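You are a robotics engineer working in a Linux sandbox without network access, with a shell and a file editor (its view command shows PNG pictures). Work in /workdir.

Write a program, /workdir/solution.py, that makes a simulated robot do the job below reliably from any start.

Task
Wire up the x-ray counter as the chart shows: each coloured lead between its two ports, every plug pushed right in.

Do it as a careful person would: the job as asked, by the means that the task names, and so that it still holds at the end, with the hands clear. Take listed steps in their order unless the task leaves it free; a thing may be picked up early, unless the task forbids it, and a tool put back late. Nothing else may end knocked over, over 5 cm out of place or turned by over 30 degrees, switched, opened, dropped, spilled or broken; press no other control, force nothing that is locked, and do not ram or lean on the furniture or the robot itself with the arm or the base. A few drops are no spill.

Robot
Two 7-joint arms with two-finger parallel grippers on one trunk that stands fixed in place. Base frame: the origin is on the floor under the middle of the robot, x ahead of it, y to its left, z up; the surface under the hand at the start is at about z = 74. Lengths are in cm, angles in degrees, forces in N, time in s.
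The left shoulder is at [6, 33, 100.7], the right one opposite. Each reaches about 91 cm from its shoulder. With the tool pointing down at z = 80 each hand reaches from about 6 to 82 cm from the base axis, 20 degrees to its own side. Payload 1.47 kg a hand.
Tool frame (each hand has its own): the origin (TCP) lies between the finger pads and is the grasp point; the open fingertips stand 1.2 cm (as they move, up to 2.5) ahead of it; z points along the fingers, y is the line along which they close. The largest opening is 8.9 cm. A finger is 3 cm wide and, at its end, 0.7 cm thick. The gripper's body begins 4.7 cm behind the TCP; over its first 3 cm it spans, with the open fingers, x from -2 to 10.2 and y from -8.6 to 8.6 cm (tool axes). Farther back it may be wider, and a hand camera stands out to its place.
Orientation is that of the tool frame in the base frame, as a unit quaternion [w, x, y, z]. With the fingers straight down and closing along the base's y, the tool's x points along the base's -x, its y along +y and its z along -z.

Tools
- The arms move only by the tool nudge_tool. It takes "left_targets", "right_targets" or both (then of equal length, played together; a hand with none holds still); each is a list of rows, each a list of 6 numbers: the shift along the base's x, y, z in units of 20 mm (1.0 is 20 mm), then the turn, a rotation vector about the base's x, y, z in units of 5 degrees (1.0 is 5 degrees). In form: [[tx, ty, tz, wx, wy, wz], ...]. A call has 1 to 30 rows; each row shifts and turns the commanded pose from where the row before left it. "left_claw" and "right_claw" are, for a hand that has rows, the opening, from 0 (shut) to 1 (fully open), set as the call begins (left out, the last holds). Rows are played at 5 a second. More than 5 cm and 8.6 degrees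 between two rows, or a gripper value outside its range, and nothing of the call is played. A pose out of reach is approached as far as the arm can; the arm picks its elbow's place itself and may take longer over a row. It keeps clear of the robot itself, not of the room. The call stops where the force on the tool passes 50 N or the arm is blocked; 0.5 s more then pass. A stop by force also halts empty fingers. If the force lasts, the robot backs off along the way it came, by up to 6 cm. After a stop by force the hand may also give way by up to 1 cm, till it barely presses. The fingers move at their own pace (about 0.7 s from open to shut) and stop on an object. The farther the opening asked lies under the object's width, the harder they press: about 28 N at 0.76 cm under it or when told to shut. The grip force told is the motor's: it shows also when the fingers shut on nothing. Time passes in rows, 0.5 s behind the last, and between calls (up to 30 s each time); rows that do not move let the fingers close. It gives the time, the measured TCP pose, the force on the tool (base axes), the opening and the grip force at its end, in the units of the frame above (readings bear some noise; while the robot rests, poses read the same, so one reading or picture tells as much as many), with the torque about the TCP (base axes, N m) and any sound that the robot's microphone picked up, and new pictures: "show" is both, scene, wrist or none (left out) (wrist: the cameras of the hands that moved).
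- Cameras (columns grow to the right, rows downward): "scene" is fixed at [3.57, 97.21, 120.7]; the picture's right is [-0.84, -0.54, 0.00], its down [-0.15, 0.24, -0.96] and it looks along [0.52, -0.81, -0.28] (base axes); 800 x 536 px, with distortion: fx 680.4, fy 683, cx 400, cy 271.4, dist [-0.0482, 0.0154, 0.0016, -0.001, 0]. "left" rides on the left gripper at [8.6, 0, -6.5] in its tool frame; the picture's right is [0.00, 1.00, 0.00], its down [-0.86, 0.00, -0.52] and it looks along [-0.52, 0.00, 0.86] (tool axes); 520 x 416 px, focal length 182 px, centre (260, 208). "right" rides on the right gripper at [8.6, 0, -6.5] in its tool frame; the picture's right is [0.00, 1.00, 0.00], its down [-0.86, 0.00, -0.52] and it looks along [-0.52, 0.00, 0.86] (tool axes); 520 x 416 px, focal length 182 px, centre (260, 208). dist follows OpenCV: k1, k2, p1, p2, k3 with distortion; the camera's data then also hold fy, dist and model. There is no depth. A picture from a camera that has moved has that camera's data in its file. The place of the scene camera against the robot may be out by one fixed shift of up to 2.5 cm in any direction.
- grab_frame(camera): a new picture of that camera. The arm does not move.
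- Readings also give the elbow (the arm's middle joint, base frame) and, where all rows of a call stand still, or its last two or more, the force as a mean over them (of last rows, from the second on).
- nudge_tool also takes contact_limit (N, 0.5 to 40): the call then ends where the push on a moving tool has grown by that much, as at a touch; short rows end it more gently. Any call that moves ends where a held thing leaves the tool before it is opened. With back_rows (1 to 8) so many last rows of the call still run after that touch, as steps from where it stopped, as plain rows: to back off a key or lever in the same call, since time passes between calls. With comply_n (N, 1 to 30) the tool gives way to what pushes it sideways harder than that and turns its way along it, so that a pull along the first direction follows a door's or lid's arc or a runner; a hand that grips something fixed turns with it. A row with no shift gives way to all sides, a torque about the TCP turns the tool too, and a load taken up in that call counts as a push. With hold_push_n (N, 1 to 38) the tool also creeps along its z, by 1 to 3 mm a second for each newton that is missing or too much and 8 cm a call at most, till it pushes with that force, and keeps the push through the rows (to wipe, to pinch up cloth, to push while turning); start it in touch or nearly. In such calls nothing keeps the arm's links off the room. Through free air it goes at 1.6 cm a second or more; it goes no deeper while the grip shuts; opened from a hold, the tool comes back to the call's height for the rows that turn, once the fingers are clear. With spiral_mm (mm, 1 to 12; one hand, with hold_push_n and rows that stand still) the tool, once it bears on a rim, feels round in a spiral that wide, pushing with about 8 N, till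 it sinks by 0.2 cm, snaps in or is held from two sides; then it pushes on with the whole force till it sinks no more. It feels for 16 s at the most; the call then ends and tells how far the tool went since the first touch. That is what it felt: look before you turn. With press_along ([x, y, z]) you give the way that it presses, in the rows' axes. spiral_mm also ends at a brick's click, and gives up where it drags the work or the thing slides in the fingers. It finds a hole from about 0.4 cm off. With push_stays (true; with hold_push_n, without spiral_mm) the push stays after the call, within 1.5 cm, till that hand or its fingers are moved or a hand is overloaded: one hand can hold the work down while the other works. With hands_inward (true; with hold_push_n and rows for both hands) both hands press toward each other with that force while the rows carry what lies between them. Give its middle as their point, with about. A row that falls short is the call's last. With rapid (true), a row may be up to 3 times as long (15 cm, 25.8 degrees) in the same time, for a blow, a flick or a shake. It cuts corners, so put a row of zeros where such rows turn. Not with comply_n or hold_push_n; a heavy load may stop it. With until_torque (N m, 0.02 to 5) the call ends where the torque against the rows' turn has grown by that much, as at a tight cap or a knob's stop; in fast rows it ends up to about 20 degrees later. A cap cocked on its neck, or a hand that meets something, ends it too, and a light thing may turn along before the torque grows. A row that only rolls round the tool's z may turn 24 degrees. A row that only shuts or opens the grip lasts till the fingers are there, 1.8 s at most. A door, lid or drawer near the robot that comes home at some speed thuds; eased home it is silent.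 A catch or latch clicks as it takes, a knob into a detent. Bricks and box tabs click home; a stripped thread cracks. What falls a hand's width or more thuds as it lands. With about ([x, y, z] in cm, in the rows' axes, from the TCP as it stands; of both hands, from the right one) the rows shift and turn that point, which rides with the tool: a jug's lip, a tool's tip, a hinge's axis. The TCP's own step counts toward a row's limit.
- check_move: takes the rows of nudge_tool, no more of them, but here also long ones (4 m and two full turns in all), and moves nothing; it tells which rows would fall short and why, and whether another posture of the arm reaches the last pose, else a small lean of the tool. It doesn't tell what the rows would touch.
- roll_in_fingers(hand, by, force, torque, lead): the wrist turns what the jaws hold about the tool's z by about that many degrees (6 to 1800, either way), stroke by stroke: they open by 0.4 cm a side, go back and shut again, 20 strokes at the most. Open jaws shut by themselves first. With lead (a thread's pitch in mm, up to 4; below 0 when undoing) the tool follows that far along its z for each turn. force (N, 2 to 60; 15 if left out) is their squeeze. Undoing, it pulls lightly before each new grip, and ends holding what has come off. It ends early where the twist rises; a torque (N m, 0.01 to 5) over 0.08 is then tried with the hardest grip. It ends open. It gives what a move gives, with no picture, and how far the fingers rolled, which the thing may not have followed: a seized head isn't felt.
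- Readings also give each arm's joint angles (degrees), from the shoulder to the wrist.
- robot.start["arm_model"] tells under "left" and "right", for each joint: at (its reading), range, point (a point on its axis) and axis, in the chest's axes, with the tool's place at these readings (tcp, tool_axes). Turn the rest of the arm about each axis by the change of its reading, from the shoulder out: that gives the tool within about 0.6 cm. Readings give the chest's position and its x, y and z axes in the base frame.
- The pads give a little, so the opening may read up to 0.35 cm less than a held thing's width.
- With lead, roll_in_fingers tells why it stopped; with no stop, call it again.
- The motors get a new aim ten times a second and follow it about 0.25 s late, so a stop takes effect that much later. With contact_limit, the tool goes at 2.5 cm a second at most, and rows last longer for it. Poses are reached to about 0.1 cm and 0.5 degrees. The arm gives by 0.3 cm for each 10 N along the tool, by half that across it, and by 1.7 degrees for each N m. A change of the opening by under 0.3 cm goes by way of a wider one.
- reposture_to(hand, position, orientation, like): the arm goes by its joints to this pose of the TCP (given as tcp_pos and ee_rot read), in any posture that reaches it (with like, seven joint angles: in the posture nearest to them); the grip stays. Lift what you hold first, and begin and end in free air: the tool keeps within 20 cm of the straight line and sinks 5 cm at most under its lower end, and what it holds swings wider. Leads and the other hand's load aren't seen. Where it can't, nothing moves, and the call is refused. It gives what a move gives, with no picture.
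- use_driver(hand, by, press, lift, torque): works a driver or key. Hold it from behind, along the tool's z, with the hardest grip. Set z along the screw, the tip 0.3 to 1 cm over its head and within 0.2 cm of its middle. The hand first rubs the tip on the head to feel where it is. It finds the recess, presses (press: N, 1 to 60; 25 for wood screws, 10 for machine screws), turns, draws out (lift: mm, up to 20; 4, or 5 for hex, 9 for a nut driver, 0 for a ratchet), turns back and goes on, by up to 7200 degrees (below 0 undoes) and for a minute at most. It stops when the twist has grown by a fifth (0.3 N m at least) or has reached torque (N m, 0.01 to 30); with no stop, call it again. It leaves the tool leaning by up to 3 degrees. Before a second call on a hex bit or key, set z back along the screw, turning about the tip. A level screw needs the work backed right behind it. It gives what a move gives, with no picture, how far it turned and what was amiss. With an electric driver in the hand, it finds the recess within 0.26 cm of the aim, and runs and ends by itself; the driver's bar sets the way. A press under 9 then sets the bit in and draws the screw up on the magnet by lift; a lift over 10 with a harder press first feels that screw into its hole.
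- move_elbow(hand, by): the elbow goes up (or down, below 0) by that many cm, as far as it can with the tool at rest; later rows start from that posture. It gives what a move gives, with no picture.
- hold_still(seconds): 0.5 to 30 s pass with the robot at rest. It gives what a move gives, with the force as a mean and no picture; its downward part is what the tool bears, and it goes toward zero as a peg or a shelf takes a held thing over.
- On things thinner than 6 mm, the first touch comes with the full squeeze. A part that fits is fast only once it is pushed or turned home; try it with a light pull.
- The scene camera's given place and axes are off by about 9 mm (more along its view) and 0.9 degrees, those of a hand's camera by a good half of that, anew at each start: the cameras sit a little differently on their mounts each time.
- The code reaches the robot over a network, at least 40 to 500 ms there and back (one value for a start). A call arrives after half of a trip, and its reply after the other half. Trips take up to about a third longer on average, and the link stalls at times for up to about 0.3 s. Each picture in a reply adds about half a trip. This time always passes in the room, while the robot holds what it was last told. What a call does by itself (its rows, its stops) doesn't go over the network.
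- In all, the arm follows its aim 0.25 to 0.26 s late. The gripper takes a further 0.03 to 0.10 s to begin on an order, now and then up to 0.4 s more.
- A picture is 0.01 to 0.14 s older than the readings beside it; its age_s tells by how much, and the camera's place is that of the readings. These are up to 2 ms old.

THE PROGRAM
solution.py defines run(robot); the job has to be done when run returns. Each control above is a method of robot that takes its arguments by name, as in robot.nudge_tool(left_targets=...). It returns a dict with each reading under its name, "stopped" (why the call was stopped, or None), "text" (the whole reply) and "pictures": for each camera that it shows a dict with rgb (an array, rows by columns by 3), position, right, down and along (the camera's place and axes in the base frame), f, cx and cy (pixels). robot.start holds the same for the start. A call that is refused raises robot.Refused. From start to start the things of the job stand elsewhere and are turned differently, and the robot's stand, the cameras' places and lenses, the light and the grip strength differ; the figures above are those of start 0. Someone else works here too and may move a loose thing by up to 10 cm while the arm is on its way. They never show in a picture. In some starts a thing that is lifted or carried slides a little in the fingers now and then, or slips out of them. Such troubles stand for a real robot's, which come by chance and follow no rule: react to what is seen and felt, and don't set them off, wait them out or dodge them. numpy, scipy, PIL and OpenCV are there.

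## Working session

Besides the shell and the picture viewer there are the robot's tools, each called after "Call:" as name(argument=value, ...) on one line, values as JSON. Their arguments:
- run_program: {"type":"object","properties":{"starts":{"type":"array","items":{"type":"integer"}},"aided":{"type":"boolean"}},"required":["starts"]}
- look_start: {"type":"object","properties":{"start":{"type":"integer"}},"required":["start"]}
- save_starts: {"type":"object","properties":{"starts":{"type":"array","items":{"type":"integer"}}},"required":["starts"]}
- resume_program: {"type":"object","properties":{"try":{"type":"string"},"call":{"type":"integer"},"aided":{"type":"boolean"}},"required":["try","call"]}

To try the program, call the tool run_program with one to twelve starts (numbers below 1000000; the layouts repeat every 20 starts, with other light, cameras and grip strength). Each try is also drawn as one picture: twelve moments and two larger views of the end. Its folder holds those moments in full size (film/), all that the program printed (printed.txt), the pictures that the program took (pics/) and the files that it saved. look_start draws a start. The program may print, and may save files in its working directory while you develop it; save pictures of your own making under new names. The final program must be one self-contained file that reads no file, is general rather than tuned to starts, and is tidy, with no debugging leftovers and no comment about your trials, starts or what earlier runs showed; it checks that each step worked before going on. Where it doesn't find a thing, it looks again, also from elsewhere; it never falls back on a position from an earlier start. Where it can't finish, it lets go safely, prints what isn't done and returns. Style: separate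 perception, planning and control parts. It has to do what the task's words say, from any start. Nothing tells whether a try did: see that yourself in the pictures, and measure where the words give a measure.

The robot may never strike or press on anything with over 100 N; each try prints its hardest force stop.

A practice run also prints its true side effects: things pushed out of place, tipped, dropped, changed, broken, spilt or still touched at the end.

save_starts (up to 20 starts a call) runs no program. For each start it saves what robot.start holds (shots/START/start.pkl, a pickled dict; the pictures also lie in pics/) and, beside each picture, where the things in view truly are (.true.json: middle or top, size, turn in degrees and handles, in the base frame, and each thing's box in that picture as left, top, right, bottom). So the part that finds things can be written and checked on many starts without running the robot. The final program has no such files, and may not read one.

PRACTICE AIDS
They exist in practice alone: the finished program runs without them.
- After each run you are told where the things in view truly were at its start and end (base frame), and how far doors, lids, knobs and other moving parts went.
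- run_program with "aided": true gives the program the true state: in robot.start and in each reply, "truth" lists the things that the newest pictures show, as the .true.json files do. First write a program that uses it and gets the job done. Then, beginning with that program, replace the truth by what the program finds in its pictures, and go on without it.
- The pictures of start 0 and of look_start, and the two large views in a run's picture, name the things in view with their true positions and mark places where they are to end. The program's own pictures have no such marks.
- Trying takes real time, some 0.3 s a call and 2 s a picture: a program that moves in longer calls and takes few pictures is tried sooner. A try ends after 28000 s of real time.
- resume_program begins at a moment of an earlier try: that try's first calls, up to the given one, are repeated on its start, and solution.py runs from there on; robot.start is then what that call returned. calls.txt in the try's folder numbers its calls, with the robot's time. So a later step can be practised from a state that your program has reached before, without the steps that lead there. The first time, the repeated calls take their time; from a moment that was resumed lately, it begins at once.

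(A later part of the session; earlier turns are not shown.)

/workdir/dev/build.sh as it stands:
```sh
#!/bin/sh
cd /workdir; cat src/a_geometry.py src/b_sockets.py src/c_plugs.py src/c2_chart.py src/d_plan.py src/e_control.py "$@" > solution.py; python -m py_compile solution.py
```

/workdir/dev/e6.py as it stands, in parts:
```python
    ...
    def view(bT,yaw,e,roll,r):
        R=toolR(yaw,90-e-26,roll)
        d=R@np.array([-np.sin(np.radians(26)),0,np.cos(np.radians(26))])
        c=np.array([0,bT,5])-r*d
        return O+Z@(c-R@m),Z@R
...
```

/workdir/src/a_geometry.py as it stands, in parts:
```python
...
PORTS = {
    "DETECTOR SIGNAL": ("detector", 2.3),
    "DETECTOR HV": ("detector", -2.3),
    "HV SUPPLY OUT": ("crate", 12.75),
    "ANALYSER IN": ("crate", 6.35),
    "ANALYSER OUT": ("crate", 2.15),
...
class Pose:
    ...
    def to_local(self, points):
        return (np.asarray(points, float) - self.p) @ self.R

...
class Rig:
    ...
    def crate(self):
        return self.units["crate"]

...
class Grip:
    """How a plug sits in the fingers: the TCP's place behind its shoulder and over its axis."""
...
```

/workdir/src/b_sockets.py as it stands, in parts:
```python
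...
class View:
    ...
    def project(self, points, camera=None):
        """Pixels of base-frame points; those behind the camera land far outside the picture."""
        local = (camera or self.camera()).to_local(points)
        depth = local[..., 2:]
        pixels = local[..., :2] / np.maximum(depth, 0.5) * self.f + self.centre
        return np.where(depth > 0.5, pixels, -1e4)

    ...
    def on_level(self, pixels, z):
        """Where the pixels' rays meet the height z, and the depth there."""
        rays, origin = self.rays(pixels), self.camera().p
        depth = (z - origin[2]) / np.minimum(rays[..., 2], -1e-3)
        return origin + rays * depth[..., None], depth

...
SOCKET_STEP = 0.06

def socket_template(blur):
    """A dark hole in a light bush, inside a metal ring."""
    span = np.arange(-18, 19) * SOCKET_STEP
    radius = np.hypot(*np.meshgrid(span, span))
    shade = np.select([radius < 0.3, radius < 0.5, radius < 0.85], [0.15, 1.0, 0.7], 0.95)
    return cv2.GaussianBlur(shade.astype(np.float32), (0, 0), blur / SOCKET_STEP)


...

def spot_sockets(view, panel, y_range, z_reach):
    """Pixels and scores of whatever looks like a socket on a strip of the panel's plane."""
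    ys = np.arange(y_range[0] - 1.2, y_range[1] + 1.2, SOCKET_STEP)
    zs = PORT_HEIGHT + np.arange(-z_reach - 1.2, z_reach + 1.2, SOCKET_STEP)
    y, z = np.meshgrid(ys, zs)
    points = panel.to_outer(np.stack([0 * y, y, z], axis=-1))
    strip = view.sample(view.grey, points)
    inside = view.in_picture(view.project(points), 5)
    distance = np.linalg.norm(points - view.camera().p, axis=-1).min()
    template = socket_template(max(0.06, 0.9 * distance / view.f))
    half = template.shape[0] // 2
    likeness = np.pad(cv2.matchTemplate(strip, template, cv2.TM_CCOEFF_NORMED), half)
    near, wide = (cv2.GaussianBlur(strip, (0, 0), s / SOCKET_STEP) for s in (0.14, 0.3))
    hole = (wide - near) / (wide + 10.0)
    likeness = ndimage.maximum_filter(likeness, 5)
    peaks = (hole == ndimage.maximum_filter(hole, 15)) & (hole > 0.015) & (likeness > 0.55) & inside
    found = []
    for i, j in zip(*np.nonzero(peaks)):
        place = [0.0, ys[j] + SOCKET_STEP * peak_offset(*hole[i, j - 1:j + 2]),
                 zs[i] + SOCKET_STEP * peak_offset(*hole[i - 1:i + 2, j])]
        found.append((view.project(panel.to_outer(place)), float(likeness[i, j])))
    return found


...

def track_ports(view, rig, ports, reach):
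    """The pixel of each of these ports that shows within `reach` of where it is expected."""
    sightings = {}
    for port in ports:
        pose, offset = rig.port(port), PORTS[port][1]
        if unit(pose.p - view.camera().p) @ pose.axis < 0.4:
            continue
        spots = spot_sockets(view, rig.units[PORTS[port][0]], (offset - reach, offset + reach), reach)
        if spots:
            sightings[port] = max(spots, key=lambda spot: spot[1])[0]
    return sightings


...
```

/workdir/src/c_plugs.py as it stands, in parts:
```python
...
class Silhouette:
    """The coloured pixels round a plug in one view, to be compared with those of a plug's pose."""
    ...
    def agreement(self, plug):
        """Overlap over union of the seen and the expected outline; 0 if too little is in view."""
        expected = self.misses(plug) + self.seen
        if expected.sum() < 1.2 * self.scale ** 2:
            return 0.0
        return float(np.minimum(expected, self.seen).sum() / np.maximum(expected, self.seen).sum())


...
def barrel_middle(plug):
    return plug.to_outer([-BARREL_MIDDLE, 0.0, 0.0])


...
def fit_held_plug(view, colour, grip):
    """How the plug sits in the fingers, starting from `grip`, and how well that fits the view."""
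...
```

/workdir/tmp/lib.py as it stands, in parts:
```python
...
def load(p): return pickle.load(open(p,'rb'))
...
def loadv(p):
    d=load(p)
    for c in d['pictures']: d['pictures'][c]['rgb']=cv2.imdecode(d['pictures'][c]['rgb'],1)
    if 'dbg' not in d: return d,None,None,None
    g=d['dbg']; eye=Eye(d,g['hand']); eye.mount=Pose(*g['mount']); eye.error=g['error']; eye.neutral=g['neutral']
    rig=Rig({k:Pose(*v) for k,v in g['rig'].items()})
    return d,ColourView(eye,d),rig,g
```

```bash
cd /workdir; cat > tmp/t_held.py <<'EOF'
exec(open('/workdir/tmp/lib.py').read())
for s in (3,9):
    for f in sorted(glob.glob(f'runs/008_start{s}/v*.pkl')):
        d=load(f)
        if not d.get('dbg',{}).get('load'): continue
        d,v,rig,g=loadv(f); c=g['load'][0]; grip=Grip(*g['load'][1:])
        t0=time.time(); G,a=fit_held_plug(v,c,grip)
        def px(G): return v.project(barrel_middle(v.tool@G.plug_in_tool))[1]
        P=v.tool@grip.plug_in_tool
        print(s,f[-7:-4],c,'x%.1f z%.1f'%tuple(rig.crate.to_local(v.tool.p)[[0,2]]),'d', np.array([G.setback-grip.setback,G.height-grip.height,G.tilt-grip.tilt]),'px %.1f'%(px(G)-px(grip)),'agree %.2f %.2f'%(a,Silhouette(v,c,P).agreement(P)),round(time.time()-t0,1))
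EOF
python tmp/t_held.py
```

```text
3 019 red x-9.8 z4.9 d [ 0.1  -0.08  2.48] px 0.6 agree 0.95 0.93 0.3
3 032 yellow x-13.4 z4.9 d [ 0.19 -0.07  3.08] px 0.7 agree 0.94 0.91 0.3
3 034 yellow x-5.7 z7.4 d [ 0.14 -0.03  2.29] px 0.3 agree 0.96 0.95 0.2
3 039 yellow x-2.6 z7.2 d [ 0.07 -0.16  3.56] px 0.9 agree 0.96 0.94 0.3
3 048 blue x-6.4 z5.2 d [ 0.21 -0.06  3.37] px 0.6 agree 0.93 0.91 0.4
3 050 blue x-5.6 z7.2 d [ 0.19 -0.09  4.47] px 0.3 agree 0.95 0.93 0.3
3 057 blue x-2.6 z7.4 d [-0.05  0.18 -3.33] px -0.9 agree 0.92 0.90 0.3
3 067 green x-17.2 z4.8 d [ 0.04 -0.02  1.03] px 0.1 agree 0.96 0.95 0.2
3 069 green x-5.6 z7.0 d [ 0.03  0.03 -1.37] px 0.5 agree 0.95 0.94 0.3
3 075 green x-2.5 z7.1 d [0.2  0.01 1.1 ] px 0.8 agree 0.95 0.93 0.2
3 084 blue x-6.4 z4.9 d [0.16 0.02 2.74] px -0.5 agree 0.92 0.88 0.2
3 086 blue x-6.0 z7.2 d [ 0.05 -0.    0.92] px -0.1 agree 0.92 0.91 0.2
3 092 blue x-2.8 z7.2 d [ 0.2  -0.03  2.21] px 0.6 agree 0.92 0.90 0.3
3 101 yellow x-10.8 z4.8 d [-0.01  0.23 -4.91] px -0.4 agree 0.87 0.88 0.2
3 103 yellow x-5.7 z7.6 d [ 0.08  0.03 -0.97] px 0.7 agree 0.93 0.92 0.2
3 113 yellow x-9.8 z4.9 d [ 0.06  0.11 -0.79] px -0.7 agree 0.91 0.89 0.2
3 115 yellow x-5.4 z7.1 d [ 0.01  0.04 -1.17] px 0.1 agree 0.96 0.96 0.3
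3 124 red x-10.1 z4.9 d [ 0.04  0.04 -0.13] px -0.2 agree 0.94 0.93 0.2
3 126 red x-8.0 z7.0 d [ 0.12 -0.05  1.89] px 0.6 agree 0.96 0.95 0.3
3 136 red x-7.5 z5.0 d [-0.01  0.08 -2.27] px 0.0 agree 0.87 0.89 0.3
3 138 red x-7.4 z7.4 d [ 0.18 -0.    1.02] px 0.9 agree 0.95 0.94 0.3
3 152 red x-10.7 z4.1 d [ 0.33 -0.06  2.59] px 1.9 agree 0.94 0.87 0.3
3 154 red x-7.9 z7.4 d [ 0.44 -0.05  3.49] px 2.1 agree 0.95 0.87 0.3
3 159 red x-2.5 z7.1 d [-0.02 -0.01  0.27] px -0.1 agree 0.96 0.95 0.4
3 170 green x-16.3 z5.0 d [ 0.15 -0.18  5.39] px 0.9 agree 0.94 0.92 0.3
3 172 green x-5.5 z7.1 d [ 0.02 -0.05  1.03] px 0.4 agree 0.96 0.94 0.2
3 182 green x-4.6 z5.0 d [ 0.    0.11 -2.88] px 0.0 agree 0.91 0.91 0.2
3 184 green x-5.6 z7.1 d [ 0.    0.02 -0.3 ] px -0.1 agree 0.94 0.94 0.2
9 018 red x-9.8 z4.9 d [ 0.11 -0.13  2.66] px 1.4 agree 0.95 0.91 0.3
9 030 yellow x-13.3 z4.8 d [ 0.17 -0.05  2.94] px 0.4 agree 0.96 0.93 0.2
9 032 yellow x-5.6 z7.1 d [ 0.    0.08 -1.47] px -0.4 agree 0.95 0.93 0.2
9 038 yellow x-2.6 z7.1 d [ -0.11   0.41 -10.45] px -0.6 agree 0.94 0.92 0.3
9 047 blue x-6.4 z5.0 d [ 0.15 -0.15  4.17] px 1.1 agree 0.94 0.92 0.2
9 049 blue x-5.8 z7.3 d [-0.1   0.08 -3.63] px -0.0 agree 0.92 0.90 0.3
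9 055 blue x-2.2 z7.1 d [-0.11  0.07 -1.24] px -1.2 agree 0.96 0.91 0.3
9 066 green x-17.1 z4.9 d [ 0.14 -0.03  4.88] px -0.8 agree 0.90 0.85 0.2
9 068 green x-5.6 z7.3 d [-0.01  0.07 -1.67] px -0.2 agree 0.93 0.91 0.2
9 074 green x-2.1 z7.1 d [-0.07  0.04  0.41] px -1.2 agree 0.94 0.90 0.2
9 083 blue x-6.4 z5.0 d [0.1  0.02 3.08] px -0.9 agree 0.93 0.87 0.3
9 085 blue x-5.6 z7.4 d [0.05 0.   1.8 ] px -0.4 agree 0.95 0.93 0.2
9 090 blue x-2.1 z7.1 d [-0.25  0.02 -1.05] px -1.6 agree 0.94 0.89 0.3
9 099 yellow x-11.4 z4.8 d [0.1  0.09 0.27] px -0.5 agree 0.92 0.89 0.2
9 101 yellow x-5.7 z7.1 d [ 0.03  0.01 -0.27] px 0.3 agree 0.96 0.95 0.2
9 110 yellow x-4.6 z5.1 d [0.1  0.01 3.14] px -0.1 agree 0.96 0.94 0.2
9 112 yellow x-4.5 z7.5 d [ 0.07 -0.06  4.88] px 0.2 agree 0.96 0.95 0.2
9 118 yellow x-2.1 z7.4 d [0.07 0.04 0.55] px -0.1 agree 0.96 0.96 0.2
9 128 red x-10.5 z5.0 d [0.07 0.03 1.1 ] px -0.3 agree 0.96 0.92 0.2
9 130 red x-7.5 z7.0 d [ 0.16 -0.04  2.09] px 0.7 agree 0.95 0.92 0.2
9 140 red x-7.6 z4.8 d [ 0.06  0.04 -0.31] px 0.0 agree 0.94 0.93 0.2
9 142 red x-7.7 z7.1 d [ 0.16 -0.07  2.26] px 0.9 agree 0.95 0.92 0.2
9 152 red x-10.5 z4.0 d [ 0.35 -0.17  4.35] px 2.6 agree 0.96 0.84 0.3
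9 154 red x-7.5 z7.4 d [ 0.3  -0.03  1.01] px 2.2 agree 0.94 0.83 0.3
9 159 red x-2.4 z7.1 d [-0.08  0.12 -5.86] px 0.7 agree 0.92 0.87 0.3
9 168 green x-17.1 z4.9 d [ 0.25 -0.17  5.02] px 1.7 agree 0.94 0.89 0.3
9 170 green x-5.8 z7.2 d [-0.    0.03 -1.71] px 0.4 agree 0.88 0.86 0.3
9 179 green x-5.7 z4.9 d [ 0.07  0.07 -1.5 ] px 0.3 agree 0.92 0.90 0.2
9 181 green x-5.5 z7.4 d [-0.01  0.22 -4.91] px -0.5 agree 0.90 0.88 0.3
```

```bash
cd /workdir; python - <<'EOF'
import re
p='src/b_sockets.py'; s=open(p).read()
s=s.replace('''def socket_template(blur):
    """A dark hole in a light bush, inside a metal ring."""
    span = np.arange(-18, 19) * SOCKET_STEP
    radius = np.hypot(*np.meshgrid(span, span))
    shade = np.select([radius < 0.3, radius < 0.5, radius < 0.85], [0.15, 1.0, 0.7], 0.95)
    return cv2.GaussianBlur(shade.astype(np.float32), (0, 0), blur / SOCKET_STEP)
''','''def socket_template(blur, extent):
    """A dark hole in a light bush, inside a metal ring; cut off `extent` from its middle."""
    span = np.arange(-24, 25) * SOCKET_STEP
    radius = np.hypot(*np.meshgrid(span, span))
    shade = np.select([radius < 0.3, radius < 0.5, radius < 0.85], [0.15, 1.0, 0.7], 0.95)
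    kept = np.abs(span) <= extent
    return cv2.GaussianBlur(shade.astype(np.float32), (0, 0), blur / SOCKET_STEP)[kept][:, kept]
''')
s=s.replace("def spot_sockets(view, panel, y_range, z_reach):","def spot_sockets(view, panel, y_range, z_reach, extent=1.1):")
s=s.replace("socket_template(max(0.06, 0.9 * distance / view.f))","socket_template(max(0.06, 0.9 * distance / view.f), extent)")
s=s.replace("def track_ports(view, rig, ports, reach):","def track_ports(view, rig, ports, reach, extent=1.1):")
s=s.replace("        spots = spot_sockets(view, rig.units[PORTS[port][0]], (offset - reach, offset + reach), reach)\n","        panel = rig.units[PORTS[port][0]]\n        spots = spot_sockets(view, panel, (offset - reach, offset + reach), reach, extent)\n")
open(p,'w').write(s)
EOF
cat > tmp/t_near.py <<'EOF'
exec(open('/workdir/tmp/lib.py').read())
for s in (3,9):
    for f in sorted(glob.glob(f'runs/008_start{s}/v*.pkl')):
        d=load(f)
        if not d.get('dbg',{}).get('load'): continue
        d,v,rig,g=loadv(f); l=rig.crate.to_local(v.tool.p)
        if not (6.5<l[2]<8 and l[0]<-4): continue
        port=min(PORTS,key=lambda p:abs(rig.crate.to_local(rig.port(p).p)[1]-l[1]))
        out=[]
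        for ext in (1.1,0.62):
            o=PORTS[port][1]; sp=spot_sockets(v,rig.units[PORTS[port][0]],(o-1.0,o+1.0),1.0,ext)
            out.append([(np.round(rig.port(port).to_local(v.on_level(px,rig.board_z+5)[0])[:2],2).tolist(),round(sc,2)) for px,sc in sp])
        print(s,f[-7:-4],port,out)
EOF
python tmp/t_near.py
```

```text
3 034 ANALYSER OUT [[], [([0.0, -0.01], 0.85)]]
3 050 ANALYSER IN [[], [([0.1, 0.03], 0.82)]]
3 069 AMPLIFIER IN [[], [([0.05, -0.02], 0.77)]]
3 086 AMPLIFIER OUT [[], [([0.02, -0.04], 0.77)]]
3 103 COUNTER IN [[], [([-0.03, -0.04], 0.82)]]
3 115 COUNTER IN [[], [([0.03, -0.04], 0.76)]]
3 126 HV SUPPLY OUT [[], [([-0.03, -0.05], 0.69)]]
3 138 HV SUPPLY OUT [[], [([-0.02, -0.03], 0.7)]]
3 154 DETECTOR HV [[([0.06, -0.01], 0.55)], [([0.06, -0.01], 0.73)]]
3 172 DETECTOR SIGNAL [[], [([0.11, -0.04], 0.8)]]
3 184 DETECTOR SIGNAL [[], [([0.13, -0.04], 0.79)]]
9 032 ANALYSER OUT [[], [([0.09, 0.01], 0.8)]]
9 049 ANALYSER IN [[], [([-0.0, -0.05], 0.88)]]
9 068 AMPLIFIER IN [[], [([0.04, -0.02], 0.79)]]
9 085 AMPLIFIER OUT [[], [([0.08, -0.02], 0.84)]]
9 101 COUNTER IN [[], [([0.0, -0.03], 0.77)]]
9 112 COUNTER IN [[], [([0.08, -0.03], 0.73)]]
9 130 HV SUPPLY OUT [[], [([0.04, -0.0], 0.69)]]
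9 142 HV SUPPLY OUT [[], [([-0.08, 0.01], 0.63)]]
9 154 DETECTOR HV [[], [([0.13, -0.08], 0.71)]]
9 170 DETECTOR SIGNAL [[], [([-0.04, -0.05], 0.77)]]
9 181 DETECTOR SIGNAL [[], [([-0.04, -0.05], 0.83)]]
```

```bash
cd /workdir; sed -i 's/for ext in (1.1,0.62)/for ext in (0.43,0.49,0.55)/' tmp/t_near.py; python tmp/t_near.py
```

```text
3 034 ANALYSER OUT [[([0.0, -0.01], 0.87)], [([0.0, -0.01], 0.86)], [([0.0, -0.01], 0.86)]]
3 050 ANALYSER IN [[([0.1, 0.03], 0.87)], [([0.1, 0.03], 0.86)], [([0.1, 0.03], 0.86)]]
3 069 AMPLIFIER IN [[([0.05, -0.02], 0.84)], [([0.05, -0.02], 0.81)], [([0.05, -0.02], 0.8)]]
3 086 AMPLIFIER OUT [[([0.02, -0.04], 0.86)], [([0.02, -0.04], 0.85)], [([0.02, -0.04], 0.81)]]
3 103 COUNTER IN [[([-0.03, -0.04], 0.85)], [([-0.03, -0.04], 0.84)], [([-0.03, -0.04], 0.83)]]
3 115 COUNTER IN [[([0.03, -0.04], 0.84)], [([0.03, -0.04], 0.79)], [([0.03, -0.04], 0.77)]]
3 126 HV SUPPLY OUT [[([-0.03, -0.05], 0.7)], [([-0.03, -0.05], 0.7)], [([-0.03, -0.05], 0.69)]]
3 138 HV SUPPLY OUT [[([-0.02, -0.03], 0.74)], [([-0.02, -0.03], 0.74)], [([-0.02, -0.03], 0.72)]]
3 154 DETECTOR HV [[([0.06, -0.01], 0.73)], [([0.06, -0.01], 0.73)], [([0.06, -0.01], 0.73)]]
3 172 DETECTOR SIGNAL [[([0.11, -0.04], 0.87)], [([0.11, -0.04], 0.84)], [([0.11, -0.04], 0.83)]]
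3 184 DETECTOR SIGNAL [[([0.13, -0.04], 0.87)], [([0.13, -0.04], 0.85)], [([0.13, -0.04], 0.82)]]
9 032 ANALYSER OUT [[([0.09, 0.01], 0.89)], [([0.09, 0.01], 0.87)], [([0.09, 0.01], 0.84)]]
9 049 ANALYSER IN [[([-0.0, -0.05], 0.9)], [([-0.0, -0.05], 0.89)], [([-0.0, -0.05], 0.89)]]
9 068 AMPLIFIER IN [[([0.04, -0.02], 0.84)], [([0.04, -0.02], 0.82)], [([0.04, -0.02], 0.81)]]
9 085 AMPLIFIER OUT [[([-0.57, 1.27], 0.56), ([0.08, -0.02], 0.87)], [([0.08, -0.02], 0.86)], [([0.08, -0.02], 0.85)]]
9 101 COUNTER IN [[([0.0, -0.03], 0.85)], [([0.0, -0.03], 0.84)], [([0.0, -0.03], 0.8)]]
9 112 COUNTER IN [[([-2.83, 0.31], 0.64), ([0.08, -0.03], 0.83)], [([0.08, -0.03], 0.81)], [([0.08, -0.03], 0.76)]]
9 130 HV SUPPLY OUT [[([-3.04, 1.2], 0.58), ([0.04, -0.0], 0.71)], [([0.04, -0.0], 0.72)], [([0.04, -0.0], 0.71)]]
9 142 HV SUPPLY OUT [[([-2.84, 1.16], 0.57), ([-0.08, 0.01], 0.7)], [([-0.08, 0.01], 0.7)], [([-0.08, 0.01], 0.67)]]
9 154 DETECTOR HV [[([0.13, -0.08], 0.78)], [([0.13, -0.08], 0.75)], [([0.13, -0.08], 0.73)]]
9 170 DETECTOR SIGNAL [[([-0.04, -0.05], 0.88)], [([-0.04, -0.05], 0.87)], [([-0.04, -0.05], 0.81)]]
9 181 DETECTOR SIGNAL [[([-3.35, -1.2], 0.55), ([-0.04, -0.05], 0.89)], [([-0.04, -0.05], 0.88)], [([-0.04, -0.05], 0.86)]]
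```

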